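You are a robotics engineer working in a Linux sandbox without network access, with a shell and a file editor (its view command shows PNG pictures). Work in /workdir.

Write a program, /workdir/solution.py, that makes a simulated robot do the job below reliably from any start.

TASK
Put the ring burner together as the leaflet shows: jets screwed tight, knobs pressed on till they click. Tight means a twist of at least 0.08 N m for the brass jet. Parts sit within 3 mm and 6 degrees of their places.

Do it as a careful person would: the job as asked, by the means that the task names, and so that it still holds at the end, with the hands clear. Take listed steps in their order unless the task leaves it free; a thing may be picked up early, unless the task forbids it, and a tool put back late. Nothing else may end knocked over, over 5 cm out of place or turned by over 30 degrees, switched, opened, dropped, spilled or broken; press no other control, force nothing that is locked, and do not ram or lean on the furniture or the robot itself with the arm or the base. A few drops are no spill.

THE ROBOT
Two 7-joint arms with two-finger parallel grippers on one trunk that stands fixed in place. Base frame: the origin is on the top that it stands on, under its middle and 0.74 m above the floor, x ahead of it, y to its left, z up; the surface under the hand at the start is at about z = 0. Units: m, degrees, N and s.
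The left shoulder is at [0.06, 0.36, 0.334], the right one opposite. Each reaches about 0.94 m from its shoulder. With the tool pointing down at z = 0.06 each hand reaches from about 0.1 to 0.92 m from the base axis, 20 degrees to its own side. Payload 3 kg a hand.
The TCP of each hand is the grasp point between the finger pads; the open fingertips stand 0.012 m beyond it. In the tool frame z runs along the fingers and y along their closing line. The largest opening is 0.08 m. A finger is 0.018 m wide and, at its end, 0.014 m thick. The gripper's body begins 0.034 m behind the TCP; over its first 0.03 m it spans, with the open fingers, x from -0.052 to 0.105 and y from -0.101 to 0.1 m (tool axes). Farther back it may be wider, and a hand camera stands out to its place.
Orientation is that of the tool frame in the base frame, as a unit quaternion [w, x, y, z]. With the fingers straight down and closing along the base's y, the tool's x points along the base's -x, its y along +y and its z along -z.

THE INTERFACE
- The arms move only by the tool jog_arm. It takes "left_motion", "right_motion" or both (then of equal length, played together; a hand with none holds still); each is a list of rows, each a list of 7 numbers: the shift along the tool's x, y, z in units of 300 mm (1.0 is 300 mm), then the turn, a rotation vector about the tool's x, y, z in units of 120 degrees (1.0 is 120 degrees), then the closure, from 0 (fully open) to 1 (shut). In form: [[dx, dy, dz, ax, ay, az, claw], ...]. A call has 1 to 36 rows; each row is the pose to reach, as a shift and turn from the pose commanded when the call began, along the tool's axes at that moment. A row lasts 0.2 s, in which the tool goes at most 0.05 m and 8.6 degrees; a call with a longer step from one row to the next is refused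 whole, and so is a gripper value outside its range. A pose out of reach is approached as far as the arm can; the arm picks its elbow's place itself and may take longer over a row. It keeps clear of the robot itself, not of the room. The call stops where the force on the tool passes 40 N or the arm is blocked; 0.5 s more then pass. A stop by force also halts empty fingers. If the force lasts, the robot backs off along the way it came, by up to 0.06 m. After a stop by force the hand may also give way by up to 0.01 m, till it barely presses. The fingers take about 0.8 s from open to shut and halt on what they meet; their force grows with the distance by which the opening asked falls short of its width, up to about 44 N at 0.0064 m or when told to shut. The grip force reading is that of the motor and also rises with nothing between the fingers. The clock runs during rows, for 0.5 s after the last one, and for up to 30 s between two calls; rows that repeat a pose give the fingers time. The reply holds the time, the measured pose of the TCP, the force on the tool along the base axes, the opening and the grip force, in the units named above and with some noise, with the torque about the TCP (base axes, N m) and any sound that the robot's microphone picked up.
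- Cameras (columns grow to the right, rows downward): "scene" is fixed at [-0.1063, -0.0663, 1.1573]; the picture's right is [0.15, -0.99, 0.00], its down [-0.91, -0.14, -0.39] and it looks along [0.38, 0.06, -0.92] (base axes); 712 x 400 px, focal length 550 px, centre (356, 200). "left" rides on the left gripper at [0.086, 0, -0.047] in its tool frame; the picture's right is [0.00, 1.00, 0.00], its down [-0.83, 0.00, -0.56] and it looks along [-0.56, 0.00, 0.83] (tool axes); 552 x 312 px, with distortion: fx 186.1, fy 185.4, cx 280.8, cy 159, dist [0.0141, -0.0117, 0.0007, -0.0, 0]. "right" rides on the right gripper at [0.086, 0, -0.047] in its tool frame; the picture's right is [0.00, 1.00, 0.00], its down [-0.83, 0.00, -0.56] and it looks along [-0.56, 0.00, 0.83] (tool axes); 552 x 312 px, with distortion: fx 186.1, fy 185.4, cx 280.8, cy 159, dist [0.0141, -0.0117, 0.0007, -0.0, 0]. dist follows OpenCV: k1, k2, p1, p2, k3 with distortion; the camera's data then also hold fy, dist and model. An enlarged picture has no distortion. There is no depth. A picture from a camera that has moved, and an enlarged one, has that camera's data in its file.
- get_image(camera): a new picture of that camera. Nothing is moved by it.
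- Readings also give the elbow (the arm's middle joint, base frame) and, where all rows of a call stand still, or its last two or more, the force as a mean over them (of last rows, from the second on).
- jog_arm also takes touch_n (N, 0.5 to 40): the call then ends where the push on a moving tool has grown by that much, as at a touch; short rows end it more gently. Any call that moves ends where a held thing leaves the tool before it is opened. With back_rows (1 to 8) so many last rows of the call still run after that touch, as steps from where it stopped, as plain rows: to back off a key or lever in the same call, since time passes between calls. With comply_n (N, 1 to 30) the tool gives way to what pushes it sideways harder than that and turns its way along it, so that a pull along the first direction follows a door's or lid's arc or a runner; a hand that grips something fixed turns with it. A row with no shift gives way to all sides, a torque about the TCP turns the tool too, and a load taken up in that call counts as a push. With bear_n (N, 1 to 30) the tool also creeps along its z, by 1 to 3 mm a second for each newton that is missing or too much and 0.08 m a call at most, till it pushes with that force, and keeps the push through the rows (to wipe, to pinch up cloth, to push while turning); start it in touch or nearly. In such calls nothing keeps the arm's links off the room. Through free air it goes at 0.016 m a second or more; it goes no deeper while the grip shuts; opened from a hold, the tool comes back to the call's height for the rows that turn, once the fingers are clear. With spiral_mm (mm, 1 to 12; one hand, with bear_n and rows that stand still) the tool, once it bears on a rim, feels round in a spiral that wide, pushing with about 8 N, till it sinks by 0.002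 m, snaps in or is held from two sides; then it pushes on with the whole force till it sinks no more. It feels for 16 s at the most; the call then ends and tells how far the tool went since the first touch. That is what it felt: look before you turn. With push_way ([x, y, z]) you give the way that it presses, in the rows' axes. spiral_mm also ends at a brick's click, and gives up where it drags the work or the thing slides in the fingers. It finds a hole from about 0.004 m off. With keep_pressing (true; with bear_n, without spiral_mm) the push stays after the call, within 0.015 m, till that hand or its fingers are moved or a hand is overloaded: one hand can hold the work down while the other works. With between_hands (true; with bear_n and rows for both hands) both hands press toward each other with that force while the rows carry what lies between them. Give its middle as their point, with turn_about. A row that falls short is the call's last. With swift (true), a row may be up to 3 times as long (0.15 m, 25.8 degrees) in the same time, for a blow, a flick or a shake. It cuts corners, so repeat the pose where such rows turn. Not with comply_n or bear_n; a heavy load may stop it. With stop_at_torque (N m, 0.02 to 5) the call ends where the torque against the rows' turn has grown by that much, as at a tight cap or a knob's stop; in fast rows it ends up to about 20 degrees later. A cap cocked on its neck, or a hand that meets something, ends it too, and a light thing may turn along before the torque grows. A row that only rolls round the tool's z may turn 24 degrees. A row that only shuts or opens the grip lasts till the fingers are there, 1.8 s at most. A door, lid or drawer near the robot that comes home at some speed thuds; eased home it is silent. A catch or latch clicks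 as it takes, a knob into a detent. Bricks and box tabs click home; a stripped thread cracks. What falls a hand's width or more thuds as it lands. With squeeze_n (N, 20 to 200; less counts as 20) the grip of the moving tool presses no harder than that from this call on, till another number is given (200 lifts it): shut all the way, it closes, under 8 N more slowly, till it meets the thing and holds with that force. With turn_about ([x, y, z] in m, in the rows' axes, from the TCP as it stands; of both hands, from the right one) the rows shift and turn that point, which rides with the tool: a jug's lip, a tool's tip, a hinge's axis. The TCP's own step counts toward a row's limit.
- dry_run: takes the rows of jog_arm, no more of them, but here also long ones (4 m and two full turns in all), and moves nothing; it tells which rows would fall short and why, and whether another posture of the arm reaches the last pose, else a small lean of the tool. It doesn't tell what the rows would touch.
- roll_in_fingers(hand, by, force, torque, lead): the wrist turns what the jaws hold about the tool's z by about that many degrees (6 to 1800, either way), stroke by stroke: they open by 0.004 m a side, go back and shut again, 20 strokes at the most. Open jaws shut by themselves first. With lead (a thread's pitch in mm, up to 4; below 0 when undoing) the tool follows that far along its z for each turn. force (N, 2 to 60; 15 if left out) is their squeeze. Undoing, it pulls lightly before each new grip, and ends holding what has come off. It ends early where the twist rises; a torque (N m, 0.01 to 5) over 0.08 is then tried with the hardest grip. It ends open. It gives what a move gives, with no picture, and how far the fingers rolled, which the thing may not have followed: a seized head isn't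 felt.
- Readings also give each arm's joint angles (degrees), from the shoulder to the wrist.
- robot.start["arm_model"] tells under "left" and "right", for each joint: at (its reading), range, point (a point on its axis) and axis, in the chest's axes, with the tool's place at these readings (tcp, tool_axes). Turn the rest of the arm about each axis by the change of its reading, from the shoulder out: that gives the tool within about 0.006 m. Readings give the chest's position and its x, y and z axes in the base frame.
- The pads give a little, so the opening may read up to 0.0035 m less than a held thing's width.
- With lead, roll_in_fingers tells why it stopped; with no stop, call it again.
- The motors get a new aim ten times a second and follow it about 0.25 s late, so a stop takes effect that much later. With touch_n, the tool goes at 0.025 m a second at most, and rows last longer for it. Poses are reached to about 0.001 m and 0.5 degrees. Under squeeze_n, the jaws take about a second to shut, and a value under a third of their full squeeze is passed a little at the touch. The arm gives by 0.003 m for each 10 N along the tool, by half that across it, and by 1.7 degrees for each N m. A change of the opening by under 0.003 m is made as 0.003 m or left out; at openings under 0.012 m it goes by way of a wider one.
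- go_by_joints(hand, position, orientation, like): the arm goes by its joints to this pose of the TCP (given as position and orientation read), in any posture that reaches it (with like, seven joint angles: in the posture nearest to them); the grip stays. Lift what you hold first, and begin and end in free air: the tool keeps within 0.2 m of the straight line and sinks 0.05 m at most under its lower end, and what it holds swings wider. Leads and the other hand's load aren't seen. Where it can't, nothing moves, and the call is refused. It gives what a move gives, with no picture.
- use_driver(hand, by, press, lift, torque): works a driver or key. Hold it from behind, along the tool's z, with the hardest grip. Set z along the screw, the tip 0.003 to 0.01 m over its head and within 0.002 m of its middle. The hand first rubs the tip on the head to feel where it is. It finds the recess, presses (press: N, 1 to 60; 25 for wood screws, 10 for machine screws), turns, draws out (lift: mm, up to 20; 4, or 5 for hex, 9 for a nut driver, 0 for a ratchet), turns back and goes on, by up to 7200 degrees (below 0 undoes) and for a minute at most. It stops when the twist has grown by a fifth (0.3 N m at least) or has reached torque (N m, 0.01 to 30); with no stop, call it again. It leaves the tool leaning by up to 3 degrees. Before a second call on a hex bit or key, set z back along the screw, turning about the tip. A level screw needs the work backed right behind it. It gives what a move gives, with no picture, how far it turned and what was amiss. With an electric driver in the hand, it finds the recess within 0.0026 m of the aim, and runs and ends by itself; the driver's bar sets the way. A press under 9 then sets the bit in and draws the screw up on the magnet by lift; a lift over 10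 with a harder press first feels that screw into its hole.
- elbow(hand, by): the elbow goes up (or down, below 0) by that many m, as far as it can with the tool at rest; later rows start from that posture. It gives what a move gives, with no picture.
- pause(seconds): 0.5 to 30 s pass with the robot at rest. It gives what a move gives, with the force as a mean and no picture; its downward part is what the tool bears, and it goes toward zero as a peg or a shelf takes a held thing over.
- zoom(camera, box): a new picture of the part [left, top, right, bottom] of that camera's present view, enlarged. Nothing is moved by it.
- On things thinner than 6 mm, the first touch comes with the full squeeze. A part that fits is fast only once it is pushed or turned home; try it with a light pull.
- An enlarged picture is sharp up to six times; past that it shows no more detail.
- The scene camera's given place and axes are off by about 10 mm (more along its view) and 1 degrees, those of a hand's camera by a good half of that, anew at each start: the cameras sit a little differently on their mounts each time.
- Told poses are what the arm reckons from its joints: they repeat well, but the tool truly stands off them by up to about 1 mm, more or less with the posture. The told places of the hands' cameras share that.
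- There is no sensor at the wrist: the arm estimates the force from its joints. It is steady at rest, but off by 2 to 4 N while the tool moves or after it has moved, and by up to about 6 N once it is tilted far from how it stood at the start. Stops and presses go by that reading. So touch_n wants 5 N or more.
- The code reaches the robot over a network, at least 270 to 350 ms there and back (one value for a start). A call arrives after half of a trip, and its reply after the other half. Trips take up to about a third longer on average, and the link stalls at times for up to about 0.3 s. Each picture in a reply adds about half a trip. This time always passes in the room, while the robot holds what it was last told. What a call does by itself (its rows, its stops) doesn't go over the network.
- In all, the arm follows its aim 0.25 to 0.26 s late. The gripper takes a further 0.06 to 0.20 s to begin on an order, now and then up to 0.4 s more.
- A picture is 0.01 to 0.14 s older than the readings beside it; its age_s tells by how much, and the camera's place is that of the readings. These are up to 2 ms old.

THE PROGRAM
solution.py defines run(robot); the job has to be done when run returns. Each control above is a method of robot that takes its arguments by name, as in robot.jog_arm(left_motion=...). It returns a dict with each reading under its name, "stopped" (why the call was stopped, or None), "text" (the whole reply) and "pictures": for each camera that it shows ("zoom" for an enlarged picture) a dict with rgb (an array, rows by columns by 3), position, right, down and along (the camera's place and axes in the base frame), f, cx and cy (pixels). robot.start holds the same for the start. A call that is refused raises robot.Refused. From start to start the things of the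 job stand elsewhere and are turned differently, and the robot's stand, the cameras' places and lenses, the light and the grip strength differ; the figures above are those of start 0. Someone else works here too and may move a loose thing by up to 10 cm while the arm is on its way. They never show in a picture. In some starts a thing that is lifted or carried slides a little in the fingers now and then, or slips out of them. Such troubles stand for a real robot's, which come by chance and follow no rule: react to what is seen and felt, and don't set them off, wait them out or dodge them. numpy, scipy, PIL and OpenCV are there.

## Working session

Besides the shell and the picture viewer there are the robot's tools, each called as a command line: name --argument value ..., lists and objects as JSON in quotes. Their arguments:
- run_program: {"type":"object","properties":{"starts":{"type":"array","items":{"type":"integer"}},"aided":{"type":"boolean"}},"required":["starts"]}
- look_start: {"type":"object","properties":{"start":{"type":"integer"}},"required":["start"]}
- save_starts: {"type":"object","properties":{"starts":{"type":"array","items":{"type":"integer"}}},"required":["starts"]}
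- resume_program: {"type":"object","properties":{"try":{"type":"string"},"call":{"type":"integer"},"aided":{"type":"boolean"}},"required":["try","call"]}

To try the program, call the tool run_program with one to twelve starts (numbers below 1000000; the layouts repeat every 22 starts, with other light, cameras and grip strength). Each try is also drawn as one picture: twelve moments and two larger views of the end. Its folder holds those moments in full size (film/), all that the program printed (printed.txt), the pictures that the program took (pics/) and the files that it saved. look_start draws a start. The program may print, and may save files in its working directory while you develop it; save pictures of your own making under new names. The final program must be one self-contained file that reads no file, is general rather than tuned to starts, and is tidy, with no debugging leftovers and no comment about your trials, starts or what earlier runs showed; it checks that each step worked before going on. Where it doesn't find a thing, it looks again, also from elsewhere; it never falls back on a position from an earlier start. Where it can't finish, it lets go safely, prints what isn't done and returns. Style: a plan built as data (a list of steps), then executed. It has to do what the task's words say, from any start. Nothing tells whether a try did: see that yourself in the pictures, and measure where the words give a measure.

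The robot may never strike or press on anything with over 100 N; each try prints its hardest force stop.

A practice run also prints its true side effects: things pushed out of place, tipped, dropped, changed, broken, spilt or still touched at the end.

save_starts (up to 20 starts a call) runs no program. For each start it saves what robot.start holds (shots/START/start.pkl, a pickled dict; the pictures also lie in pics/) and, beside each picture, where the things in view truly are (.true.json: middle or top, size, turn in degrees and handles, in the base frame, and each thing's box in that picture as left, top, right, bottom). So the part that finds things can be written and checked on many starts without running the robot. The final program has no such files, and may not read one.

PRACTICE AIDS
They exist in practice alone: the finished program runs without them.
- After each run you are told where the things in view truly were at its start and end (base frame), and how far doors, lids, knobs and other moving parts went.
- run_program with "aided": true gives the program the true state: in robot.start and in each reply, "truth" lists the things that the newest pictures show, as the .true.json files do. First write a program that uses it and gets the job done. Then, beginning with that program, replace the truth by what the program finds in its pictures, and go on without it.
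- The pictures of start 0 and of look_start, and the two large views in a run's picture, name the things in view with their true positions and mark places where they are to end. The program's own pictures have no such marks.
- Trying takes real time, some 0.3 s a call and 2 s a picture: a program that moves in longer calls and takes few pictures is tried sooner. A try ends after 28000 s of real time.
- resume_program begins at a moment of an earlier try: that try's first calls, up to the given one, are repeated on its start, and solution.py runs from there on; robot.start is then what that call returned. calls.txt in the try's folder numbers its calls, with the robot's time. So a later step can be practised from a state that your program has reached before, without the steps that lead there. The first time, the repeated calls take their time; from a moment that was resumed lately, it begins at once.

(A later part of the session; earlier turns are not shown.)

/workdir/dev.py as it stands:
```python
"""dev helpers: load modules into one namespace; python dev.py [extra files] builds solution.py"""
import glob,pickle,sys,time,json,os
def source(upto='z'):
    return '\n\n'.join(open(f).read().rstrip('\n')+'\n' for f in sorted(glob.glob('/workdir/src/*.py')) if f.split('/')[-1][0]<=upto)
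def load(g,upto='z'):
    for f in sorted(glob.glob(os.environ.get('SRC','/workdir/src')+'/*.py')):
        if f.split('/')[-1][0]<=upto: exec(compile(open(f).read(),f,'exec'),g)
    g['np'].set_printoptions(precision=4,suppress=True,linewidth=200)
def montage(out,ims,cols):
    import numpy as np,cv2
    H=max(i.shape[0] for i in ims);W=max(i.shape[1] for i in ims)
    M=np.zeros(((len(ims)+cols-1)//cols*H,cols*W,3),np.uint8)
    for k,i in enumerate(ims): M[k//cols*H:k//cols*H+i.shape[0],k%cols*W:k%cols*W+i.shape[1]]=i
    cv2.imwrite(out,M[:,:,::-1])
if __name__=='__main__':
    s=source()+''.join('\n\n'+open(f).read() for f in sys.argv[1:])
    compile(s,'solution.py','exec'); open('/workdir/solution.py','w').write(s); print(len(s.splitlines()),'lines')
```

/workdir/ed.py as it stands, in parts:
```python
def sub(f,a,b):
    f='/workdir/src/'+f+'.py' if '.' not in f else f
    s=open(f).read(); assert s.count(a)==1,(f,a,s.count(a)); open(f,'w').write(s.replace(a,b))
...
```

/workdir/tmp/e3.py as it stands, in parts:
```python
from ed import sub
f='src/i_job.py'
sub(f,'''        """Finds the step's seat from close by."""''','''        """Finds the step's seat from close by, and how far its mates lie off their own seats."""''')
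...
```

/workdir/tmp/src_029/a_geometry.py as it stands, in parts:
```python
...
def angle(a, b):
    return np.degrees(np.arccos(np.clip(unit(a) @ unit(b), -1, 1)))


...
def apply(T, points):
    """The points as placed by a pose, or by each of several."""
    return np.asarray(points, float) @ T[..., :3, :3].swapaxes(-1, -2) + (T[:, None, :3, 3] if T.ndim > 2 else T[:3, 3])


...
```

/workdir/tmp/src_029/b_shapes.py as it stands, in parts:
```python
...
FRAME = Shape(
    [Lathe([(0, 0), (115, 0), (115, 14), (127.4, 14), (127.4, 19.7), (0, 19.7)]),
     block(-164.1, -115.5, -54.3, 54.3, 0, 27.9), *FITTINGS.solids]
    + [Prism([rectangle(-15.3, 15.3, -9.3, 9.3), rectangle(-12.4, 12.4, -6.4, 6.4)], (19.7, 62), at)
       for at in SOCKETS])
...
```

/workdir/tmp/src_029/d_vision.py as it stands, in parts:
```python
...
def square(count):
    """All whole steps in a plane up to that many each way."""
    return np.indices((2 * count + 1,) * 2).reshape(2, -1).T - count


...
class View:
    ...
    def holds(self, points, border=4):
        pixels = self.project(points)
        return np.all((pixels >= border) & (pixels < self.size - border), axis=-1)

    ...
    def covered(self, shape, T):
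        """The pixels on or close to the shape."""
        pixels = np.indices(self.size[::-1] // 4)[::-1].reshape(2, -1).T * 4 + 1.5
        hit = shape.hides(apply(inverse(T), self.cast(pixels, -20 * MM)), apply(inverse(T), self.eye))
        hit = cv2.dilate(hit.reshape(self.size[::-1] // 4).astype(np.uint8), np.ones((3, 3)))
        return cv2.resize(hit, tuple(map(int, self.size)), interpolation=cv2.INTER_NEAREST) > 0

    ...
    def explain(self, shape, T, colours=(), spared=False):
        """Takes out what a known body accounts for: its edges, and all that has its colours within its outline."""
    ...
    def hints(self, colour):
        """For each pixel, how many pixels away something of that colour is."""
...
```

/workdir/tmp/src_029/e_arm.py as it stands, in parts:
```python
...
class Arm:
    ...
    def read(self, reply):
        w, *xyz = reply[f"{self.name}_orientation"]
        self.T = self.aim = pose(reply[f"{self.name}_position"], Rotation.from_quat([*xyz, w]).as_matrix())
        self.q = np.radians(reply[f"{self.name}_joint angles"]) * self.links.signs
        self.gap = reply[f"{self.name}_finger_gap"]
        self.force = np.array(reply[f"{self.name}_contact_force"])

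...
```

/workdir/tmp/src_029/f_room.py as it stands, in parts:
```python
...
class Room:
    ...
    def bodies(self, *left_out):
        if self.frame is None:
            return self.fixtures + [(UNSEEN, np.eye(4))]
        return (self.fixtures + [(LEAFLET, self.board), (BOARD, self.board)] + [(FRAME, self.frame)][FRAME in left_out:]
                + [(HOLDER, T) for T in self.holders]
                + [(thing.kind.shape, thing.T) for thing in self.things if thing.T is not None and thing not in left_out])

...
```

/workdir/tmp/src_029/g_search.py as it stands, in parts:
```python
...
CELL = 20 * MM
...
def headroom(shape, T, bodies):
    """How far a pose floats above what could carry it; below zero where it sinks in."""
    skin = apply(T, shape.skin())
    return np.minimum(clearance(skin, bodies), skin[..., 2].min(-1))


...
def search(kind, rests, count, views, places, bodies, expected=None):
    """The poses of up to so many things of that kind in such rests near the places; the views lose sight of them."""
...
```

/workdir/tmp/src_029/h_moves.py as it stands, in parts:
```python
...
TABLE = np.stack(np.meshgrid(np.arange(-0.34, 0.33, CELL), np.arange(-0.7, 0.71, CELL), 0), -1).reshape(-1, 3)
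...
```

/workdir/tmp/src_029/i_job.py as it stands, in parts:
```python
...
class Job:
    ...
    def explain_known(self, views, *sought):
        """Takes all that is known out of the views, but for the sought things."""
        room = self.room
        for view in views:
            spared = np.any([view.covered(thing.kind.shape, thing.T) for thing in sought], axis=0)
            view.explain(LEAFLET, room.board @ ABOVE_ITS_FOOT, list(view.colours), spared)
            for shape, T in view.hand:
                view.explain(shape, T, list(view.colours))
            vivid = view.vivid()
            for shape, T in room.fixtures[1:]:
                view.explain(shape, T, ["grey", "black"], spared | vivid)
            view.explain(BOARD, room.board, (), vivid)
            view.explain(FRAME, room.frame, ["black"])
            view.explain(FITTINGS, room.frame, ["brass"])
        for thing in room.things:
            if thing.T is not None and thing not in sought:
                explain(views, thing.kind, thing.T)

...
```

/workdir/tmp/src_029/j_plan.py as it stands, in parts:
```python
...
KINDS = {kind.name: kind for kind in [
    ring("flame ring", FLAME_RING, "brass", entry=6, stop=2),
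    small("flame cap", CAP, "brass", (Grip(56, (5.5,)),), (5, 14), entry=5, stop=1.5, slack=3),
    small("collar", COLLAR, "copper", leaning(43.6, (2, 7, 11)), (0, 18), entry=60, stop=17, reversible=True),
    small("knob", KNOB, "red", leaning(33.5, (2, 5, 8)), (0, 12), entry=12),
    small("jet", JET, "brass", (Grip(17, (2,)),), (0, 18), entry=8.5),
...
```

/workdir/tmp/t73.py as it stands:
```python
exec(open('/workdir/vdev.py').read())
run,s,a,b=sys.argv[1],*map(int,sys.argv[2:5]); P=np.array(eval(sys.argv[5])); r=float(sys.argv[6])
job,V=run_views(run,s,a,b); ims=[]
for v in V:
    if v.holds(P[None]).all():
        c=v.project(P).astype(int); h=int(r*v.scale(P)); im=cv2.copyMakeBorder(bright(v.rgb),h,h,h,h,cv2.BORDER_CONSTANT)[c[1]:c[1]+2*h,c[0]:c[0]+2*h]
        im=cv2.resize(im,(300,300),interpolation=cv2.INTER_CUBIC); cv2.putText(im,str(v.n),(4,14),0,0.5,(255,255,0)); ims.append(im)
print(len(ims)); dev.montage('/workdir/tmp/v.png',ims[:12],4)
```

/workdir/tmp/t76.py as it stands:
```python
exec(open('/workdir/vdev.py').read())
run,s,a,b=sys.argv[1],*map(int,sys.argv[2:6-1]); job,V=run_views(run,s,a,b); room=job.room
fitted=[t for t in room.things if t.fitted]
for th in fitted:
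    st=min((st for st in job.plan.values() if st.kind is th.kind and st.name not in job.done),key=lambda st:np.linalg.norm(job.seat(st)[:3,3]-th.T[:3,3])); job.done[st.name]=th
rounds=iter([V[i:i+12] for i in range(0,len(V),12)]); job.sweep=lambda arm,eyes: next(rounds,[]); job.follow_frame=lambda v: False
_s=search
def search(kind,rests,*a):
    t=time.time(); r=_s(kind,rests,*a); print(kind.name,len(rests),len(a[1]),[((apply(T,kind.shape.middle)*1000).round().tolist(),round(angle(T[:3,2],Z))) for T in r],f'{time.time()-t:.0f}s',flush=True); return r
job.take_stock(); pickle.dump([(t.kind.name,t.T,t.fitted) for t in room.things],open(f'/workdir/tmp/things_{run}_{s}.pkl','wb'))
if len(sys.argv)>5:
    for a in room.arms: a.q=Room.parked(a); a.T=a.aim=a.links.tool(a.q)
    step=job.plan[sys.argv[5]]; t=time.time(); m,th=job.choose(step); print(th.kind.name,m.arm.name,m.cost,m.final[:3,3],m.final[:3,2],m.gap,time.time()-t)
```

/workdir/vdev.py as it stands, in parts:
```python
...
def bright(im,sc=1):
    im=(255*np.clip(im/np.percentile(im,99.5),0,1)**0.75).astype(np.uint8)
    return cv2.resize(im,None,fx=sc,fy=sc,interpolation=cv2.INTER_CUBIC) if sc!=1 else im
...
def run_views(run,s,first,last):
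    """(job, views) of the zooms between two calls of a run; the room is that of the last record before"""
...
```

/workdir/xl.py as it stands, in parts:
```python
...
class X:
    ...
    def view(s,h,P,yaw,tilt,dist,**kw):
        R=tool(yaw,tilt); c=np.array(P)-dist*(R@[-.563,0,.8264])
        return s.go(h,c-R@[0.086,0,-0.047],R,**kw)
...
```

```bash
cd /workdir; W=150 ./lg 029 137 430 520 | head -90; cat lg; cat vdev.py | head -80
```

```text
430 1127.6 . jog_ l 12 {'touch_n': 10} (446.4 104.7 34.4) t16 F [2, 0, 2] g45.4 
431 1129.5 . jog_ l 5 (446.5 104.7 34.7) t16 F [2, 0, 3] g35.3 
432 1131.6 . jog_ l 6 (446.2 105.1 70.2) t16 F [0, -1, 1] g35.3 
433 1134.3 . jog_ l 7 (446.6 105.2 196.0) t16 F [1, 1, 1] g39.3 heard: thud
434 1136.0 . jog_ l 1 (446.6 105.2 196.0) t16 F [1, 1, 1] g0.0 
434 1136.0 DROPPED tube (446.6 105.2 196.0) t163.9
434 1136.0 ! test drop tube
434 1136.0 < cpu fit_part 324
435 1137.1 . jog_ l 1 (446.6 105.2 196.0) t16 F [1, 1, 1] g0.0 
435 1137.1 > fit_part right tube
435 1137.1 > take_stock
436 1138.8 . jog_ l 1 (446.6 105.2 195.9) t16 F [1, 1, 2] g80.0 
437 1143.3 . go_b l (420.3 509.4 275.9) t30 F [-1, -1, 2] g80.0 q-21,-26,8,157,-36,47,-79 off1 
442 1148.0 . go_b l (420.0 288.6 276.2) t30 F [1, 0, 3] g80.0 q27,-20,-4,149,-31,68,-50 off0 
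447 1153.1 . go_b l (419.8 68.8 276.9) t30 F [1, -2, 3] g80.0 q75,2,-28,124,-19,78,-35 off17 
452 1158.0 . go_b l (536.1 485.2 308.3) t13 F [1, -1, 3] g80.0 q40,-6,-50,126,-17,67,-18 off3 
453 1160.1 . go_b l (251.8 838.0 293.1) t3 F [2, 0, 1] g80.0 q10,-14,-76,128,-14,56,-1 off2 
454 1164.3 . go_b r (420.4 -489.6 276.4) t30 F [0, -1, -1] g80.0 q-16,-27,7,157,-36,50,-76 off1 
459 1169.0 . go_b r (419.8 -268.8 276.5) t30 F [1, -1, 0] g80.0 q32,-19,-6,147,-30,69,-48 off1 
464 1173.3 . go_b r (420.1 -48.8 276.0) t30 F [-1, -2, -2] g80.0 q51,4,-2,120,-20,79,-34 off10 
468 1173.3 > follow_frame
468 1173.3 = frame moved False (379.6 -134.7 10.0) t0.0
469 1207.7 . go_b r (543.4 -483.0 323.4) t14 F [1, 1, 0] g80.0 q29,-6,-38,124,-18,67,-17 off3 
470 1210.0 . go_b r (251.2 -838.4 293.0) t2 F [0, 1, -1] g80.0 q11,-16,-77,128,-16,56,0 off1 
471 1214.0 . go_b l (310.4 599.6 292.3) t15 F [1, -1, 2] g80.0 q-41,-26,2,150,-9,68,-35 off1 
476 1219.8 . go_b l (311.2 99.9 291.9) t15 F [0, -1, 2] g80.0 q46,-23,-4,147,9,68,38 off0 
481 1224.2 . go_b l (311.0 -140.5 291.8) t15 F [0, -2, 2] g80.0 q41,9,19,113,11,66,55 off0 
486 1229.8 . go_b l (596.9 392.3 346.3) t1 F [1, 0, 2] g80.0 q27,-3,-30,120,-2,62,28 off0 
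487 1232.9 . go_b l (252.2 838.7 292.7) t2 F [0, 0, 1] g80.0 q10,-14,-77,128,-14,56,-1 off2 
488 1235.5 . go_b r (240.1 -651.1 276.4) t30 F [1, 0, 0] g80.0 q-42,-16,-22,142,8,80,25 off1 
493 1241.2 . go_b r (239.2 -49.0 276.6) t30 F [-1, 1, 0] g80.0 q41,-13,25,138,-8,81,-23 off2 
498 1246.0 . go_b r (239.9 190.7 276.6) t30 F [0, 0, -2] g80.0 q66,28,11,86,-12,96,-11 off1 
503 1281.3 . go_b r (610.6 -336.8 380.0) t14 F [0, 0, 0] g80.0 q38,1,-31,111,-14,73,-4 off7 
504 1283.5 . go_b r (251.7 -838.1 292.2) t3 F [0, 0, 0] g80.0 q10,-15,-76,128,-14,55,-1 off2 
505 1287.2 . go_b l (310.2 531.1 296.0) t30 F [0, 0, 0] g80.0 q-34,-29,-12,151,16,79,40 off0 
510 1292.5 . go_b l (310.0 188.8 296.3) t30 F [1, 2, 4] g80.0 q34,-29,12,152,-16,78,-40 off0 
515 1297.4 . go_b l (310.1 -50.5 295.9) t30 F [-1, -1, 3] g80.0 q93,8,-30,113,-10,87,-25 off5 
520 1302.7 . go_b l (560.1 409.2 326.5) t13 F [1, -1, 2] g80.0 q53,-4,-54,120,-13,72,-12 off0 
#!/bin/bash
# lg run start from to : compact log
awk -v a=${3:-0} -v b=${4:-99999} '$1>=a && $1<=b' runs/$1_start$2/log.txt | sed 's/ *\(left\|right\) joints allow[^]]*\]//; s/(the readings are from after the stop); the commanded pose is now the measured one//; s/stopped (\(left\|right\) hand): //g; s/head pan[^]]*\]//; s/  */ /g; s/^ //' | sed 's/ stops so far: [0-9]*, the hardest at [0-9]* N//' | grep -v '> taking\|> measure\|> spot' | cut -c1-${W:-190}
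import sys; sys.path.insert(0,'/workdir')
import dev,pickle,time,types; dev.load(globals())
class Rb:
    class Refused(Exception): pass
def mkview(p,arms):
    p=dict(p); p['rgb']=cv2.imdecode(p['rgb'],1) if p['rgb'].ndim<3 else p['rgb']; a=arms[p['hand']]; a.T,a.q,a.gap=p['T'],p['q'],p['gap']
    v=View(p,a); v.rgb=p['rgb']; v.tag=p['tag']; v.p=p; return v
def survey(s,tags=None):
    d=pickle.load(open(f'/workdir/data/survey{s}.pkl','rb')); r=Rb(); r.start=d['start']; arms={h:Arm(r,h) for h in('left','right')}
    return r,arms,[mkview(p,arms) for p in d['log'] if tags is None or p['tag'] in tags],d['truth']
def bright(im,sc=1):
    im=(255*np.clip(im/np.percentile(im,99.5),0,1)**0.75).astype(np.uint8)
    return cv2.resize(im,None,fx=sc,fy=sc,interpolation=cv2.INTER_CUBIC) if sc!=1 else im
def overlay(v,items,sc=2,bodies=()):
    im=bright(v.rgb,sc).copy()
    for sh,T,*c in items:
        p,t=sh.edges(apply(inverse(T),v.eye)); P=apply(T,p); P=P[v.sees(P,bodies)]; u=(v.project(P)+0.5)*sc-0.5
        for a in np.round(u).astype(int): im[a[1]:a[1]+1+(sc>2),a[0]:a[0]+1+(sc>2)]=c[0] if c else (0,255,0)
    return im
def crop(v,sh,T,size=300,extra=(),bodies=()):
    m=apply(T,sh.middle); c=v.project(m); r=sh.radius*v.scale(m)*1.25
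    sc=int(max(1,min(6,round(size/2/r)))); im=overlay(v,[(sh,T),*extra],sc,bodies); c=(np.clip(c,0,v.size)*sc).astype(int)+size; im=cv2.copyMakeBorder(im,size,size,size,size,cv2.BORDER_CONSTANT)
    return im[c[1]-size//2:c[1]+size//2,c[0]-size//2:c[0]+size//2].copy()
def fy(tr): return [t for t in tr if t['name']=='burner frame'][0]['centre'][1]
def vec(T): return np.r_[T[:3,3]*1000,np.degrees(spin_vector(T[:3,:3]))].round(2)
def tune(make,par,free,obs,reaches=(1.5,1.0,0.7,0.5,0.4),sig=1.0):
    """obs: list of dict(views,T,prior,expected,bodies). refines named dims (mm) of make(**par)"""
    par=dict(par)
    def alledges(sh,eye):
        f=[(apply(s.at,p),t@s.at[:3,:3].T) for s in sh.solids+sh.bores for p,t in [s.creases(0.2*MM)]]
        return joined(f)
    for reach in reaches:
        sh=make(**par); alts=[]
        for k in free:
            q=dict(par); q[k]+=0.05; alts.append(make(**q))
        base=alledges(sh,None); tb=cKDTree(np.c_[base[0],base[1]*2e-3])
        fine=[alledges(a,None) for a in alts]; trees=[cKDTree(np.c_[p,t*2e-3]) for p,t in fine]
        n=len(free); A=np.eye(n)/sig**2; B=np.zeros(n); rs=[]
        for o in obs:
            T,_=fit(sh,o['T'],o['views'],o['prior'],o.get('bodies',()),o.get('expected'),reaches=(reach,)); o['T']=T
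            H=np.zeros((6+n,6+n)); g=np.zeros(6+n); H[:6,:6]=o['prior']
            if o.get('expected') is not None: g[:6]=-o['prior']@offset(sh,T,o['expected'])
            for v in o['views']:
                P,Tn=v.outline(sh,T,o.get('bodies',()))
                if len(P)<13: continue
                i,e,w,sl=v.matches(sh,T,(P,Tn),reach*MM); J=np.zeros((len(i),6+n)); J[:,:3]=sl; J[:,3:6]=np.cross((P[i]-sh.middle)@T[:3,:3].T,sl)
                eye=apply(inverse(T),v.eye); F=np.c_[P,Tn*2e-3]; oncrease=tb.query(F)[0]<0.25*MM
                for k,a in enumerate(alts):
                    j=trees[k].query(F)[1]; D=fine[k][0][j]-P; tt=fine[k][1][j]
                    if not oncrease.all():
                        c=[(apply(s.at,p),t@s.at[:3,:3].T) for s in a.solids for p,t in s.contours(apply(s.back,eye),sh.step)]
                        if c:
                            cp,ct=joined(c); j=cKDTree(cp).query(P[~oncrease])[1]; D[~oncrease]=cp[j]-P[~oncrease]; tt[~oncrease]=ct[j]
                    D-=tt*np.sum(D*tt,1)[:,None]; D[np.linalg.norm(D,axis=1)>0.12*MM]=0
                    J[:,6+k]=np.sum((D[i]@T[:3,:3].T)*sl,1)/0.05
                H+=J.T@(J*w[:,None]); g+=J.T@(w*e); rs.append((np.sum(w*e**2),w.sum()))
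            K=H[6:,:6]@np.linalg.inv(H[:6,:6]); A+=H[6:,6:]-K@H[:6,6:]; B+=g[6:]-K@g[:6]
        x=np.linalg.solve(A,B)*1.3
        for k,d in zip(free,x): par[k]=round(float(par[k]+d),2)
        rs=np.sum(rs,0); print(reach,'rms',round(np.sqrt(rs[0]/rs[1]),3),'w',round(rs[1]),' '.join(f'{k}={par[k]}' for k in free),flush=True)
    return par

def calibrated(s,tags=None):
    r,arms,V,tr=survey(s,tags); Fs={}
    for h,a in arms.items(): a.mount,Fs[h]=pickle.load(open(f'/workdir/data/mount{s}{h}.pkl','rb'))
    return r,arms,V,tr,Fs
def closeups():
    r,arms,V,tr,Fs=calibrated(0,['none']); out={}
    for run in ('006','009'):
        for p in pickle.load(open(f'/workdir/runs/{run}_start0/log.pkl','rb')):
            if p['f']<200: continue
            p=dict(p,T=np.eye(4),q=Room.parked(arms[p['hand']])); out.setdefault(p['tag'],[]).append(mkview(p,arms))
    return out,Fs

import json,glob
def records(run,s):
    R=pickle.load(open(f'/workdir/runs/{run}_start{s}/views.pkl','rb'))
    ref=[int(l.split()[0]) for l in open(f'/workdir/runs/{run}_start{s}/log.txt') if 'REFUSED' in l]
    for r in R: r['dir']=f'/workdir/runs/{run}_start{s}'; r['s']=s; r['m']=r['n']-sum(k<=r['n'] for k in ref)
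    return R
```

```bash
cd /workdir; export OMP_NUM_THREADS=1 OPENBLAS_NUM_THREADS=1; python tmp/t73.py 029 137 436 502 "(0.43,-0.166,0.049)" 0.07; sed -n 80,140p vdev.py
```

```text
6
    return R
def replay(r,back=0):
    """(job,arm,view) of a logged record; back: an earlier picture at the same pose"""
    rb=Rb(); rb.start=pickle.load(open(f'/workdir/data/survey{r["s"]%22}.pkl','rb'))['start']; job=Job(rb,build_plan()); room=job.room; arm=room.arms[r['hand']=='right']
    arm.T,arm.q,arm.gap,arm.mount=r['T'],r['q'],r['gap'],r['mount']; room.other(arm).q=r['oq']; room.frame=r['frame']; room.board=r.get('board',r['frame']); room.holders=r['holders']
    room.things=[Thing(KINDS[k],T,f) for k,T,f in r['things']]
    if r['held']: arm.held=Thing(KINDS[r['held'][0]],None); arm.held_at=r['held'][1]
    zs=[int(l.split()[0]) for l in open(r['dir']+'/calls.txt') if 'zoom' in l]; fs=sorted(glob.glob(r['dir']+'/pics/*_zoom.json'),key=lambda f:int(f.split('/')[-1].split('_')[0]))
    f=fs[sum(z<=r['m'] for z in zs)-1-back]; p=json.load(open(f)); p['rgb']=cv2.imread(f[:-4]+'png')[:,:,::-1].copy()
    v=View(p,arm); v.rgb=p['rgb']; return job,arm,v
def sheet(recs,out,cols=3,sc=1,plain=False):
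    ims=[]
    for r in recs:
        job,arm,v=replay(r,1 if r['tag']=='seat' else 0)
        im=overlay(v,[(KINDS[r['kind']].shape,r['pose'])] if r['pose'] is not None and not plain else [],sc).copy()
        cv2.putText(im,f"{r['s']}:{r['n']} {r['tag']} {r['kind']}",(4,14),0,0.5,(255,255,0)); ims.append(im)
    dev.montage(out,ims,cols)
def topdown(room,out,centre=(0.36,-0.1),half=0.7,extra=(),size=900):
    im=np.full((size,size,3),255,np.uint8); P=[]
    for sh,T in list(room.bodies())+list(extra):
        if sh is WALL: continue
        p=apply(T,sh.skin(4*MM if sh not in(BOARD,LEAFLET) else 12*MM)); P.append(p[(p[:,2]<0.25)&(p[:,2]>-0.001)])
    P=np.vstack(P); P=P[np.argsort(P[:,2])]; col=cv2.applyColorMap((np.clip(P[:,2]/0.14,0,1)*255).astype(np.uint8)[:,None],cv2.COLORMAP_JET)[:,0]
    uv=np.c_[(centre[1]-P[:,1])/half,(centre[0]-P[:,0])/half]*size/2+size/2
    for (u,v),c in zip(uv.astype(int),col): cv2.circle(im,(int(u),int(v)),max(1,int(0.002/half*size/2)),tuple(map(int,c)),-1)
    if out: cv2.imwrite(out,im)
    return im

import re
def run_views(run,s,first,last):
    """(job, views) of the zooms between two calls of a run; the room is that of the last record before"""
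    R=records(run,s); r=[x for x in R if x['n']<first][-1]; job,_,_=replay(r); room=job.room
    for a in room.arms:
        a.mount=[x for x in R if x['hand']==a.name][0]['mount']; a.held=None
    d=r['dir']; zs=[int(l.split()[0]) for l in open(d+'/calls.txt') if 'zoom' in l]
    fs=sorted(glob.glob(d+'/pics/*_zoom.json'),key=lambda f:int(f.split('/')[-1].split('_')[0]))
    qs={}
    for l in open(d+'/log.txt'):
        m=re.match(r'\s*(\d+)\s+\S+\s+\. go_b (\w).* q(\S+) off',l)
        if m: qs[int(m[1])]=(m[2],np.radians([float(x) for x in m[3].split(',')]))
    V=[]
    for n,f in zip(zs,fs):
        if first<=n<=last:
            h,q=qs[max(k for k in qs if k<n)]; a=room.arms[h=='r']; a.q=q*a.links.signs; a.gap=0.08
            p=json.load(open(f)); p['rgb']=cv2.imread(f[:-4]+'png')[:,:,::-1].copy(); v=View(p,a); v.rgb=p['rgb']; v.n=n; V.append(v)
    return job,V
```

View /workdir/tmp/v.png

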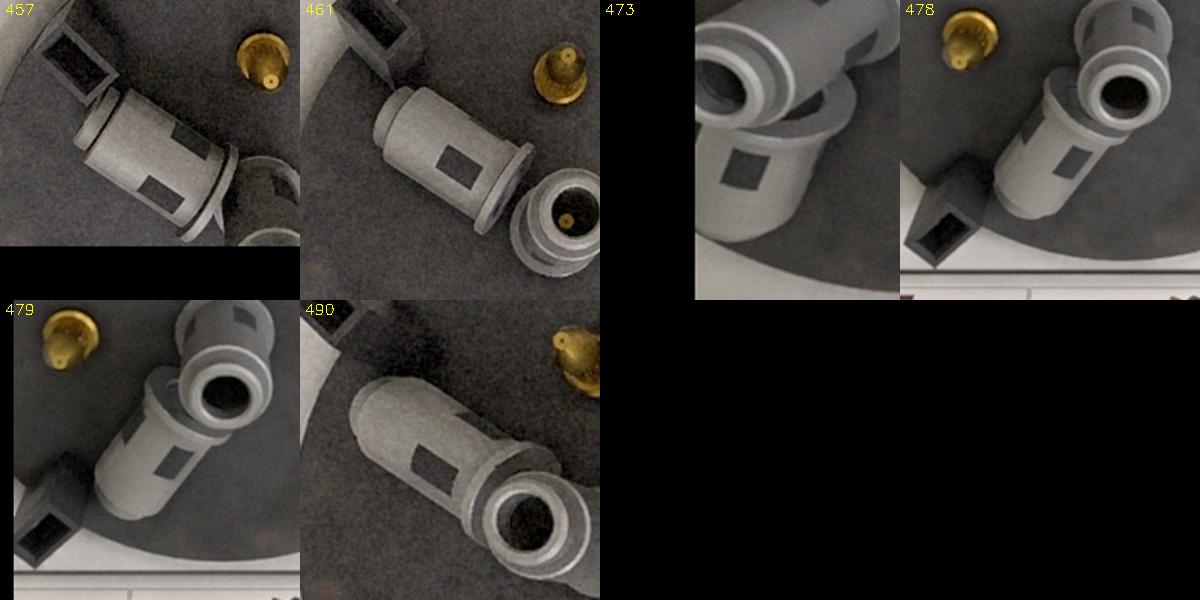

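```bash
cd /workdir; export OMP_NUM_THREADS=1 OPENBLAS_NUM_THREADS=1; cat > tmp/t77.py <<'EOF'
exec(open('/workdir/vdev.py').read())
run,s,a,b=sys.argv[1],*map(int,sys.argv[2:5]); P=np.array(eval(sys.argv[5])); kind=KINDS[sys.argv[6]]
job,V=run_views(run,s,a,b); room=job.room
room.things=[t for t in room.things if t.fitted]; print([(t.kind.name,t.T[:3,3].round(3)) for t in room.things])
job.explain_known(V); ims=[]
for v in V:
    if v.holds(P[None]).all():
        im=bright(v.rgb).copy(); h=v.hints(kind.colour)==0; im[h]=im[h]*0.7+np.array([0,0,70])
        for (x,y),w in zip(np.round(v.edgels).astype(int),v.weights): im[y,x]=(0,int(80+175*w),0)
        cv2.putText(im,str(v.n),(4,14),0,0.5,(255,255,0)); ims.append(im)
dev.montage('/workdir/tmp/v.png',ims[:6],2)
_settle=settle
def settle(kind,g,views,bodies):
    r=_settle(kind,g,views,bodies); print(' settle',(apply(g.T,kind.shape.middle)*1000).round(),round(angle(g.T[:3,2],Z)),round(g.score,2),'->',(apply(r[0].T,kind.shape.middle)*1000).round(),round(angle(r[0].T[:3,2],Z)),round(r[0].score,2),round(r[1],2),'head',round(headroom(kind.shape,r[0].T,bodies)*1000,1)); return r
places=P[:2]+CELL*square(2) if len(sys.argv)<8 else apply(room.board, TABLE)[:, :2]
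print([(apply(T,kind.shape.middle).round(3),round(angle(T[:3,2],Z))) for T in search(kind,kind.attitudes,1,V,places,room.bodies())])
EOF
python tmp/t77.py 029 137 436 468 "(0.43,-0.166,0.049)" tube
```

```text
[('jet', array([ 0.379, -0.135,  0.038])), ('jet', array([ 0.379, -0.203,  0.038])), ('jet', array([ 0.379, -0.067,  0.038])), ('tube', array([ 0.381, -0.135,  0.03 ]))]
 settle [ 430. -166.   50.] 94 3.4 -> [ 430. -165.   49.] 97 4.01 0.2 head -0.8
 settle [ 427. -163.   50.] 94 3.04 -> [ 426. -161.   53.] 86 1.85 0.09 head 0.0
 settle [ 428. -162.   67.] 20 2.19 -> [ 429. -162.   67.] 21 0.77 0.06 head 0.0
 settle [ 413. -150.   68.] 44 1.3 -> [ 413. -151.   71.] 45 0.59 0.05 head -4.0
 settle [ 398. -135.   67.] 20 1.14 -> [ 396. -137.   71.] 20 0.0 0.0 head -4.4
 settle [ 414. -152.   67.] 20 0.98 -> [ 415. -151.   69.] 19 0.47 0.03 head -2.8
 settle [ 401. -144.   67.] 20 0.94 -> [ 405. -142.   72.] 25 0.0 0.0 head -4.2
 settle [ 453. -135.   50.] 94 1.3 -> [ 453. -135.   49.] 95 0.6 0.03 head 0.0
 settle [ 442. -126.   50.] 94 0.96 -> [ 445. -131.   50.] 98 0.85 0.05 head -0.8
 settle [ 448. -136.   68.] 44 0.9 -> [ 442. -131.   68.] 41 0.48 0.05 head 0.3
 settle [ 440. -126.   50.] 94 0.88 -> [ 446. -130.   53.] 91 0.76 0.06 head 2.3
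 settle [ 438. -129.   50.] 94 0.8 -> [ 442. -128.   49.] 94 0.52 0.03 head -0.3
 settle [ 448. -157.   67.] 20 0.92 -> [ 451. -160.   67.] 24 0.39 0.03 head -0.5
 settle [ 450. -172.   68.] 44 0.77 -> [ 451. -172.   69.] 45 0.4 0.04 head -1.2
 settle [ 420. -150.  117.] 180 0.83 -> [ 417. -151.  109.] 177 0.39 0.05 head 3.6
 settle [ 410. -138.  129.] 20 0.8 -> [ 410. -141.  124.] 25 0.47 0.04 head 3.2
 settle [ 401. -136.  123.] 180 0.64 -> [ 402. -134.  124.] 176 0.36 0.05 head 0.0
 settle [ 424. -129.   50.] 94 0.7 -> [ 423. -127.   51.] 89 0.18 0.01 head -1.0
 settle [ 420. -123.   50.] 94 0.59 -> [ 419. -123.   49.] 94 0.15 0.01 head -0.3
[]
```

View /workdir/tmp/v.png

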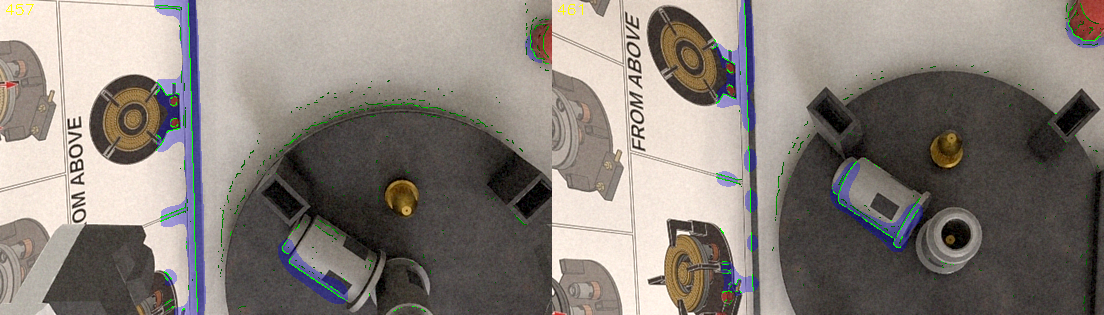

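```bash
cd /workdir; export OMP_NUM_THREADS=1 OPENBLAS_NUM_THREADS=1; cat ed.py; PYTHONPATH=. python - <<'EOF'
from ed import *
sub('src/i_job.py','''            view.explain(FRAME, room.frame, ["black"])
''','''            view.explain(FRAME, room.frame)
            view.colours["black"] &= ~view.covered(FRAME, room.frame)
''')
EOF
python tmp/t77.py 029 137 436 468 "(0.43,-0.166,0.049)" tube | head -4; grep -n "take_stock\|needs another\| ! " runs/029_start138/log.txt | tail; grep -n "take_stock\| ! \|DROPPED" runs/029_start134/log.txt | tail -40
```

```text
def sub(f,a,b):
    f='/workdir/src/'+f+'.py' if '.' not in f else f
    s=open(f).read(); assert s.count(a)==1,(f,a,s.count(a)); open(f,'w').write(s.replace(a,b))
def cut(f,a,b,new):
    """replace from a up to (not including) b; b None = to the end"""
    f='/workdir/src/'+f+'.py' if '.' not in f else f
    s=open(f).read(); assert s.count(a)==1,(f,a,s.count(a)); i=s.index(a); j=len(s) if b is None else s.index(b,i+1); open(f,'w').write(s[:i]+new+s[j:])
[('jet', array([ 0.379, -0.135,  0.038])), ('jet', array([ 0.379, -0.203,  0.038])), ('jet', array([ 0.379, -0.067,  0.038])), ('tube', array([ 0.381, -0.135,  0.03 ]))]
 settle [ 432. -164.   50.] 94 10.97 -> [ 431. -165.   49.] 94 12.03 0.59 head -0.5
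 settle [ 427. -163.   50.] 94 6.89 -> [ 427. -163.   49.] 93 7.87 0.39 head -1.3
[(array([ 0.431, -0.165,  0.049]), 94)]
417: 432 1089.2  < cpu take_stock 355
533: 507 1298.9  > take_stock
570: 613 1496.2  < cpu take_stock 349
571: 613 1496.2  ! no tube was found
574: 613 1496.2  > take_stock
607: 715 1714.9  < cpu take_stock 328
608: 715 1714.9  ! no tube was found
611: 715 1714.9  > take_stock
644: 817 1933.2  < cpu take_stock 318
645: 817 1933.2  ! no tube was found
486: 443 1135.9  < cpu take_stock 76
509: 459 1200.0   DROPPED collar (391.3 -188.7 191.2) t179.7
510: 459 1200.0   ! test drop collar
511: 459 1200.0  ! test drop collar
515: 460 1201.0  > take_stock
527: 493 1234.2  < cpu take_stock 62
666: 590 1450.5  DROPPED cup (309.7 -48.5 184.2) t179.5
667: 590 1450.5  ! test drop cup
670: 591 1451.5  > take_stock
683: 625 1488.9  < cpu take_stock 59
706: 641 1556.7   DROPPED cup (375.8 -217.8 186.7) t179.5
707: 641 1556.7   ! test drop cup
708: 641 1556.7  ! test drop cup
712: 642 1557.8  > take_stock
725: 676 1593.8  < cpu take_stock 66
763: 704 1707.7   ! the cup is not where it was
766: 704 1707.7  ! the cup is not where it was
769: 704 1707.7  > take_stock
781: 737 1744.6  < cpu take_stock 57
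882: 813 1959.7   ! the fingers did not get round the cup
883: 813 1959.7  ! the fingers did not get round the cup
904: 828 1995.0   ! the fingers did not get round the cup
905: 828 1995.0  ! the fingers did not get round the cup
925: 843 2034.1   ! the cup is not where it was
928: 843 2034.1  ! the cup is not where it was
931: 843 2034.1  > take_stock
963: 944 2215.1  < cpu take_stock 363
1018: 978 2333.9   ! the fingers did not get round the cup
1019: 978 2333.9  ! the fingers did not get round the cup
1029: 981 2345.1  ! the right arm did not arrive (stopped in row 7 (right hand): the force on the tool passed its limit at 40 N)
1042: 986 2359.6   ! the right arm did not arrive (stopped in row 1 (right hand): the force on the tool passed its limit at 51 N)
1043: 986 2359.6  ! the right arm did not arrive (stopped in row 1 (right hand): the force on the tool passed its limit at 51 N)
1095:1016 2445.8  ! the cup is not seen the same way twice
1154:1054 2550.5   ! the fingers did not get round the cup
1155:1054 2550.5  ! the fingers did not get round the cup
1170:1059 2566.8  ! the right arm did not arrive (stopped in row 7 (right hand): the force on the tool passed its limit at 54 N)
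1196:1072 2616.1  ! the right arm did not arrive (stopped in row 7 (right hand): the force on the tool passed its limit at 40 N)
1206:1075 2628.5  ! the right arm did not arrive (stopped in row 7 (right hand): the force on the tool passed its limit at 50 N)
1233:1091 2681.9  ! the right arm did not arrive (stopped in row 7 (right hand): the force on the tool passed its limit at 40 N)
1284:1118 2761.4  ! the cup is not seen the same way twice
```

```bash
cd /workdir; export OMP_NUM_THREADS=1 OPENBLAS_NUM_THREADS=1; python tmp/t77.py 029 138 508 545 "(0.424,0.043,0.05)" tube | tail -4;  W=170 ./lg 029 134 676 990 | grep -v "go_b\|cpu" | head -150
```

```text
[('jet', array([ 0.38 , -0.034,  0.038])), ('jet', array([ 0.38 , -0.103,  0.038])), ('jet', array([0.38 , 0.034, 0.039])), ('tube', array([ 0.381, -0.034,  0.03 ])), ('tube', array([ 0.382, -0.102,  0.03 ]))]
 settle [424.  43.  50.] 94 11.61 -> [424.  43.  50.] 94 13.34 0.55 head 0.0
 settle [424.  41.  50.] 94 8.95 -> [424.  42.  49.] 95 8.01 0.31 head -0.3
[(array([0.424, 0.043, 0.05 ]), 94)]
676 1593.8 > follow_frame
676 1593.8 = frame moved False (380.0 -234.5 10.0) t0.0
676 1593.8 = plan none
676 1593.8 = plan right cost 10.4 final (274.5 -666.7 40.2) tilt 59 gap 66 q [-71, 38, 4, 111, 17, 88, 13]
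677 1627.2 . jog_ r 1 (310.4 -148.6 295.8) t30 F [2, 0, 1] g66.0 
679 1634.3 . jog_ r 10 (274.9 -714.0 68.1) t59 F [-2, -3, 3] g66.0 
680 1634.3 = spot (309.2 -626.6 40.1) t90.2 no truth near
680 1634.3 = plan right cost 115.2 final (301.3 -623.9 44.3) tilt 45 gap 66 q [-24, 25, -14, 127, -9, 71, -15]
681 1645.8 . jog_ r 7 (274.7 -713.6 190.3) t59 F [-2, -3, 1] g66.0 
683 1650.6 . jog_ r 8 (338.0 -636.4 83.5) t45 F [1, -1, -1] g66.0 
685 1650.6 = spot (230.0 -621.2 34.9) t53.4 no truth near
685 1650.6 = plan right cost 9.6 final (218.7 -621.2 43.2) tilt 53 gap 66 q [17, -68, -106, 150, 138, -17, -59]
686 1663.3 . jog_ r 6 (337.6 -635.8 184.6) t45 F [0, -2, -1] g66.0 
689 1671.4 . jog_ r 7 (239.1 -621.2 94.0) t53 F [0, -1, 5] g66.0 
690 1671.4 = spot (200.4 -630.7 36.8) t73.4 no truth near
690 1671.4 = plan right cost 13.9 final (180.8 -630.7 45.8) tilt 58 gap 66 q [-139, 7, 51, 166, 84, 53, 12]
691 1676.4 . jog_ r 5 (239.2 -621.2 184.6) t53 F [-1, 0, 4] g66.0 
694 1685.1 . jog_ r 9 (202.1 -631.1 96.3) t58 F [-2, -1, 6] g66.0 
697 1692.5 . jog_ r 5 (215.6 -655.5 188.9) t58 F [-1, 1, 4] g66.0 
698 1693.7 . jog_ r 1 (215.5 -655.6 188.8) t59 F [-1, 1, 4] g80.0 
704 1707.7 ! the cup is not where it was
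704 1707.7 = spot None 
704 1707.7 ! the cup is not where it was
704 1707.7 > fit_part cup
704 1707.7 > take_stock
737 1744.6 > follow_frame
737 1744.6 = frame moved False (380.0 -234.5 10.0) t0.0
737 1744.6 = plan none
737 1744.6 = plan none
737 1744.6 = plan right cost 19.6 final (252.1 -594.6 98.5) tilt 45 gap 20 q [8, -59, -91, 158, 137, -21, -46]
737 1744.6 = plan right cost 19.6 final (252.1 -594.6 98.5) tilt 45 gap 20 q [8, -59, -91, 158, 137, -21, -46]
738 1779.3 . jog_ r 1 (419.9 -49.5 276.0) t30 F [1, 0, 2] g20.4 
742 1787.7 . jog_ r 4 (213.3 -594.7 137.1) t45 F [-1, -1, 5] g20.4 
743 1787.7 = spot (291.5 -595.1 10.6) t0.3 err (0.6 0.8 0.6) true tilt 0
743 1787.7 > grasp
744 1789.3 . jog_ r 1 (212.6 -595.5 138.3) t45 F [-1, -1, 4] g20.4 
746 1792.6 . jog_ r 11 {'touch_n': 10} (252.1 -594.9 99.8) t45 F [-1, 0, 4] g20.4 
747 1794.2 . jog_ r 3 (251.9 -594.9 99.8) t45 F [-2, 0, 4] g10.0 
748 1796.2 . jog_ r 6 (251.5 -595.2 134.5) t45 F [-1, -1, 1] g10.0 
749 1798.1 . jog_ r 5 (251.3 -594.6 219.3) t45 F [-1, 0, 3] g10.0 
749 1798.1 > set_down
750 1798.1 = held (-35.6 -0.0 91.1) [ 40.7 0.3 -40.3] err (1.0 0.3 -0.1) true tilt 0
755 1815.8 . jog_ r 28 {'touch_n': 12} (396.6 -461.2 129.7) t45 F [1, -2, -1] g10.0 
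756 1815.8 = held (-35.9 1.4 91.6) [ 40.3 -1. -40.8] err (0.8 0.8 -0.7) true tilt 0
757 1819.4 . jog_ r 6 {'touch_n': 10} (397.0 -460.7 103.3) t45 F [0, -2, -2] g10.0 
758 1821.0 . jog_ r 4 {'touch_n': 10} (396.8 -460.6 100.5) t45 F [0, -1, -1] g10.0 
758 1821.0 > let_go
759 1822.3 . jog_ r 1 (396.8 -460.6 100.5) t45 F [0, -1, 0] g22.0 
760 1823.9 . jog_ r 4 (411.3 -466.2 116.4) t45 F [-1, 0, -1] g22.0 
761 1825.7 . jog_ r 5 (411.6 -466.0 156.4) t45 F [1, -2, -2] g22.0 
762 1825.7 = spot (356.6 -445.7 18.9) t62.0 err (-8.1 3.0 1.2) true tilt 63
762 1825.7 = plan none
762 1825.7 = plan right cost 27.8 final (284.4 -587.7 68.1) tilt -1 gap 66 q [-59, -11, 15, 169, 9, 23, -166]
763 1830.5 . jog_ r 2 (410.9 -465.3 184.9) t45 F [0, -3, -1] g22.0 
764 1832.1 . jog_ r 1 (411.0 -465.3 184.7) t45 F [0, -3, -1] g66.0 
766 1838.9 . jog_ r 5 (285.1 -589.0 122.5) t2 F [2, -2, 2] g66.0 
768 1838.9 = spot (270.3 -642.3 39.0) t89.3 no truth near
768 1838.9 = plan right cost 11.2 final (260.1 -655.7 42.2) tilt 59 gap 66 q [-142, 49, 56, 135, 1, 61, 47]
769 1848.0 . jog_ r 3 (284.4 -588.4 182.5) t1 F [2, -1, 0] g66.0 
772 1858.2 . jog_ r 10 (231.3 -693.2 69.5) t59 F [-2, -2, 5] g66.0 
775 1867.4 . jog_ r 7 (231.3 -693.1 190.3) t59 F [-2, -2, 4] g66.0 
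776 1868.6 . jog_ r 1 (231.8 -692.6 190.1) t59 F [-2, -1, 3] g80.0 
781 1879.2 = spot (302.4 -584.9 39.1) t90.3 no truth near
781 1879.2 = plan right cost 109.3 final (306.7 -593.5 43.3) tilt 45 gap 31 q [-17, 21, -12, 134, -18, 66, -17]
782 1889.0 . jog_ r 1 (320.4 -653.2 212.2) t15 F [0, -1, 1] g30.8 
784 1893.7 . jog_ r 8 (345.3 -593.3 81.9) t45 F [0, -1, 0] g30.8 
785 1893.7 = spot (292.1 -604.6 37.7) t84.7 no truth near
785 1893.7 = plan right cost 14.7 final (291.9 -628.2 41.5) tilt 70 gap 66 q [-80, 43, 14, 110, 16, 93, 18]
786 1898.5 . jog_ r 6 (345.2 -593.2 185.2) t45 F [1, 0, -1] g30.8 
787 1899.7 . jog_ r 1 (345.3 -593.1 185.0) t45 F [1, 0, -1] g66.0 
789 1905.6 . jog_ r 11 (291.4 -679.9 60.3) t70 F [-3, -3, 3] g66.0 
792 1911.2 . jog_ r 8 (290.9 -679.8 202.5) t70 F [-2, -1, 1] g66.0 
793 1912.5 . jog_ r 1 (290.9 -679.8 202.3) t70 F [-2, -1, 1] g80.0 
795 1914.8 = spot (300.6 -605.1 39.7) t90.0 no truth near
795 1914.8 = plan right cost 123.3 final (300.9 -589.4 50.0) tilt -15 gap 66 q [-57, 0, 9, 159, 19, 34, -153]
796 1924.0 . jog_ r 1 (313.1 -604.6 232.5) t15 F [1, -2, -1] g66.0 
798 1930.0 . jog_ r 7 (300.2 -603.8 102.8) t15 F [1, 0, 2] g66.0 
801 1935.1 . jog_ r 5 (299.6 -603.1 184.1) t15 F [0, -2, 0] g66.0 
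802 1936.5 . jog_ r 1 (299.6 -603.1 184.0) t15 F [1, -2, 0] g80.0 
804 1940.3 = spot (301.2 -605.4 41.4) t89.9 no truth near
805 1943.0 . jog_ r 1 (321.3 -604.7 232.2) t15 F [0, 0, -2] g66.0 
807 1948.9 . jog_ r 7 (300.7 -603.4 102.9) t15 F [0, -1, 2] g66.0 
807 1948.9 > grasp
808 1950.0 . jog_ r 1 (301.3 -603.9 105.2) t15 F [-1, 0, 0] g66.0 
810 1953.3 . jog_ r 11 {'touch_n': 10} (301.6 -589.4 51.9) t15 F [1, -1, 2] g66.0 
811 1955.5 . jog_ r 5 (301.6 -589.4 51.9) t15 F [1, -1, 2] g0.0 
812 1957.1 . jog_ r 1 (301.6 -589.4 51.9) t15 F [1, -1, 2] g66.4 
813 1959.7 . jog_ r 9 (301.7 -603.8 104.9) t15 F [1, -2, 0] g66.4 
813 1959.7 ! the fingers did not get round the cup
813 1959.7 ! the fingers did not get round the cup
813 1959.7 > fit_part cup
813 1959.7 = plan none
813 1959.7 = plan right cost 121.3 final (301.7 -589.7 48.7) tilt -15 gap 66 q [-58, -2, 12, 160, 21, 34, -152]
816 1970.5 . jog_ r 4 (301.5 -602.7 183.4) t15 F [0, 0, 0] g66.4 
817 1971.7 . jog_ r 1 (301.4 -602.9 183.9) t15 F [1, 0, -1] g80.0 
819 1975.4 = spot (302.1 -604.7 42.3) t88.6 no truth near
820 1978.1 . jog_ r 1 (322.2 -605.3 232.1) t15 F [0, 0, -1] g66.0 
822 1984.0 . jog_ r 7 (301.5 -589.4 103.7) t15 F [-1, -2, 0] g66.0 
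822 1984.0 > grasp
823 1985.0 . jog_ r 1 (302.1 -589.1 105.2) t17 F [0, -1, 2] g66.0 
825 1988.6 . jog_ r 12 {'touch_n': 10} (302.5 -589.1 49.7) t17 F [-1, -1, 2] g66.0 
826 1990.8 . jog_ r 5 (302.5 -589.1 49.8) t17 F [-1, -1, 2] g0.0 
827 1992.4 . jog_ r 1 (302.5 -589.1 49.8) t17 F [-1, -1, 2] g66.4 
828 1995.0 . jog_ r 9 (302.1 -588.5 104.4) t17 F [0, -2, 1] g66.4 
828 1995.0 ! the fingers did not get round the cup
828 1995.0 ! the fingers did not get round the cup
828 1995.0 > fit_part cup
828 1995.0 = plan none
828 1995.0 = plan right cost 123.7 final (302.2 -594.0 48.5) tilt -11 gap 66 q [-48, -3, 4, 162, 17, 29, -150]
830 1995.0 = spot (287.4 -479.9 102.4) t0.1 no truth near
830 1995.0 = plan right cost 11.3 final (288.5 -481.1 118.3) tilt 15 gap 66 q [-72, -40, 50, 169, 37, 62, -13]
831 2007.8 . jog_ r 4 (302.2 -588.4 184.9) t16 F [0, 0, 0] g66.4 
833 2013.1 . jog_ r 1 (283.6 -475.8 172.8) t15 F [1, 0, 1] g66.4 
836 2022.0 . jog_ r 1 (283.2 -475.6 184.3) t15 F [2, 0, -1] g66.4 
837 2023.5 . jog_ r 1 (283.3 -475.7 184.2) t15 F [2, 0, -1] g80.0 
843 2034.1 ! the cup is not where it was
843 2034.1 = spot None 
843 2034.1 ! the cup is not where it was
843 2034.1 > fit_part cup
843 2034.1 > take_stock
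876 2073.7 > follow_frame
876 2073.7 = frame moved False (380.0 -234.5 10.0) t0.0
944 2215.1 = plan none
944 2215.1 = plan right cost 10.9 final (267.4 -663.4 39.8) tilt 69 gap 66 q [-75, 45, 6, 103, 16, 98, 13]
945 2248.9 . jog_ r 1 (419.8 -50.0 276.2) t30 F [1, 0, 1] g66.0 
948 2257.9 . jog_ r 11 (268.1 -714.8 59.3) t70 F [-3, -2, 3] g66.0 
949 2257.9 = spot (294.0 -649.4 60.0) t85.4 no truth near
949 2257.9 = plan right cost 23.0 final (278.3 -654.3 62.8) tilt 70 gap 70 q [-38, 27, -48, 158, 97, 90, 6]
950 2265.5 . jog_ r 8 (268.2 -714.3 202.1) t70 F [-3, -3, 2] g66.0 
951 2266.7 . jog_ r 1 (268.0 -714.4 201.9) t70 F [-3, -3, 2] g70.0 
953 2272.3 . jog_ r 10 (226.3 -654.3 80.8) t70 F [-2, -1, 7] g70.0 
954 2272.3 = spot (296.0 -643.5 36.6) t78.2 no truth near
954 2272.3 = plan right cost 25.7 final (296.2 -629.1 44.9) tilt 18 gap 66 q [-41, 0, -14, 163, -81, 11, -65]
955 2278.4 . jog_ r 7 (243.7 -685.7 203.1) t70 F [-2, 2, 6] g70.0 
956 2280.0 . jog_ r 1 (243.8 -685.7 203.0) t70 F [-2, 2, 6] g66.0 
959 2287.3 . jog_ r 7 (296.4 -611.7 96.6) t18 F [1, 1, 2] g66.0 
960 2287.3 = spot (256.2 -663.5 41.2) t103.1 no truth near
960 2287.3 = plan right cost 20.5 final (273.5 -663.7 41.5) tilt 58 gap 66 q [-35, 32, -1, 122, -30, 80, -15]
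961 2296.7 . jog_ r 5 (296.2 -611.4 184.2) t18 F [2, 1, 0] g66.0 
963 2302.1 . jog_ r 9 (320.4 -664.0 70.7) t58 F [0, -1, 0] g66.0 
964 2302.1 = spot (258.3 -624.2 40.2) t93.6 no truth near
964 2302.1 = plan right cost 16.7 final (258.8 -641.3 46.7) tilt 64 gap 66 q [-73, 37, 5, 114, 16, 90, 11]
965 2305.7 . jog_ r 6 (320.0 -663.9 188.7) t58 F [0, 0, -2] g66.0 
967 2310.6 . jog_ r 10 (260.3 -690.5 71.3) t64 F [-1, -2, 2] g66.0 
968 2310.6 = spot (253.1 -637.2 33.8) t60.3 no truth near
968 2310.6 = plan right cost 22.5 final (254.8 -625.1 46.0) tilt 10 gap 66 q [-36, -5, -25, 170, -53, 10, -91]
969 2317.1 . jog_ r 7 (259.8 -689.7 195.6) t64 F [-2, -2, 1] g66.0 
971 2323.1 . jog_ r 7 (255.7 -615.2 99.8) t10 F [3, 0, 2] g66.0 
972 2323.1 = spot (255.1 -639.3 35.4) t61.0 no truth near
972 2323.1 > grasp
```

```bash
cd /workdir; export OMP_NUM_THREADS=1 OPENBLAS_NUM_THREADS=1; cat vw; ./vw 029 134:680,685,690,781,795,830; python tmp/t76.py 029 134 642 676
```

```text
#!/usr/bin/env python
# vw run start:n start:n ...  (n = call numbers, or a tag)
exec(open('/workdir/vdev.py').read())
recs=[]
for a in sys.argv[2:]:
    if ':' not in a: continue
    s,w=a.split(':'); recs+=[r for r in records(sys.argv[1],int(s)) if str(r['n']) in w.split(',') or r['tag'] in w.split(',')]
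sheet(recs[:12],'/workdir/tmp/v.png',2 if len(recs)<5 else 3,plain='plain' in sys.argv)
flame ring 6 24 [([441.0, -610.0, 17.0], 0)] 3s
flame cap 42 24 [([488.0, -44.0, 18.0], 0)] 4s
knob 42 24 [([175.0, -487.0, 15.0], 20), ([179.0, -582.0, 15.0], 25)] 4s
burner ring 6 24 [([492.0, 116.0, 19.0], 1)] 2s
cup 42 24 [([427.0, -214.0, 39.0], 0)] 11s
pan support 180 24 [([271.0, -499.0, 56.0], 1), ([275.0, -643.0, 56.0], 0), ([270.0, -547.0, 55.0], 1), ([270.0, -595.0, 55.0], 1)] 25s
```

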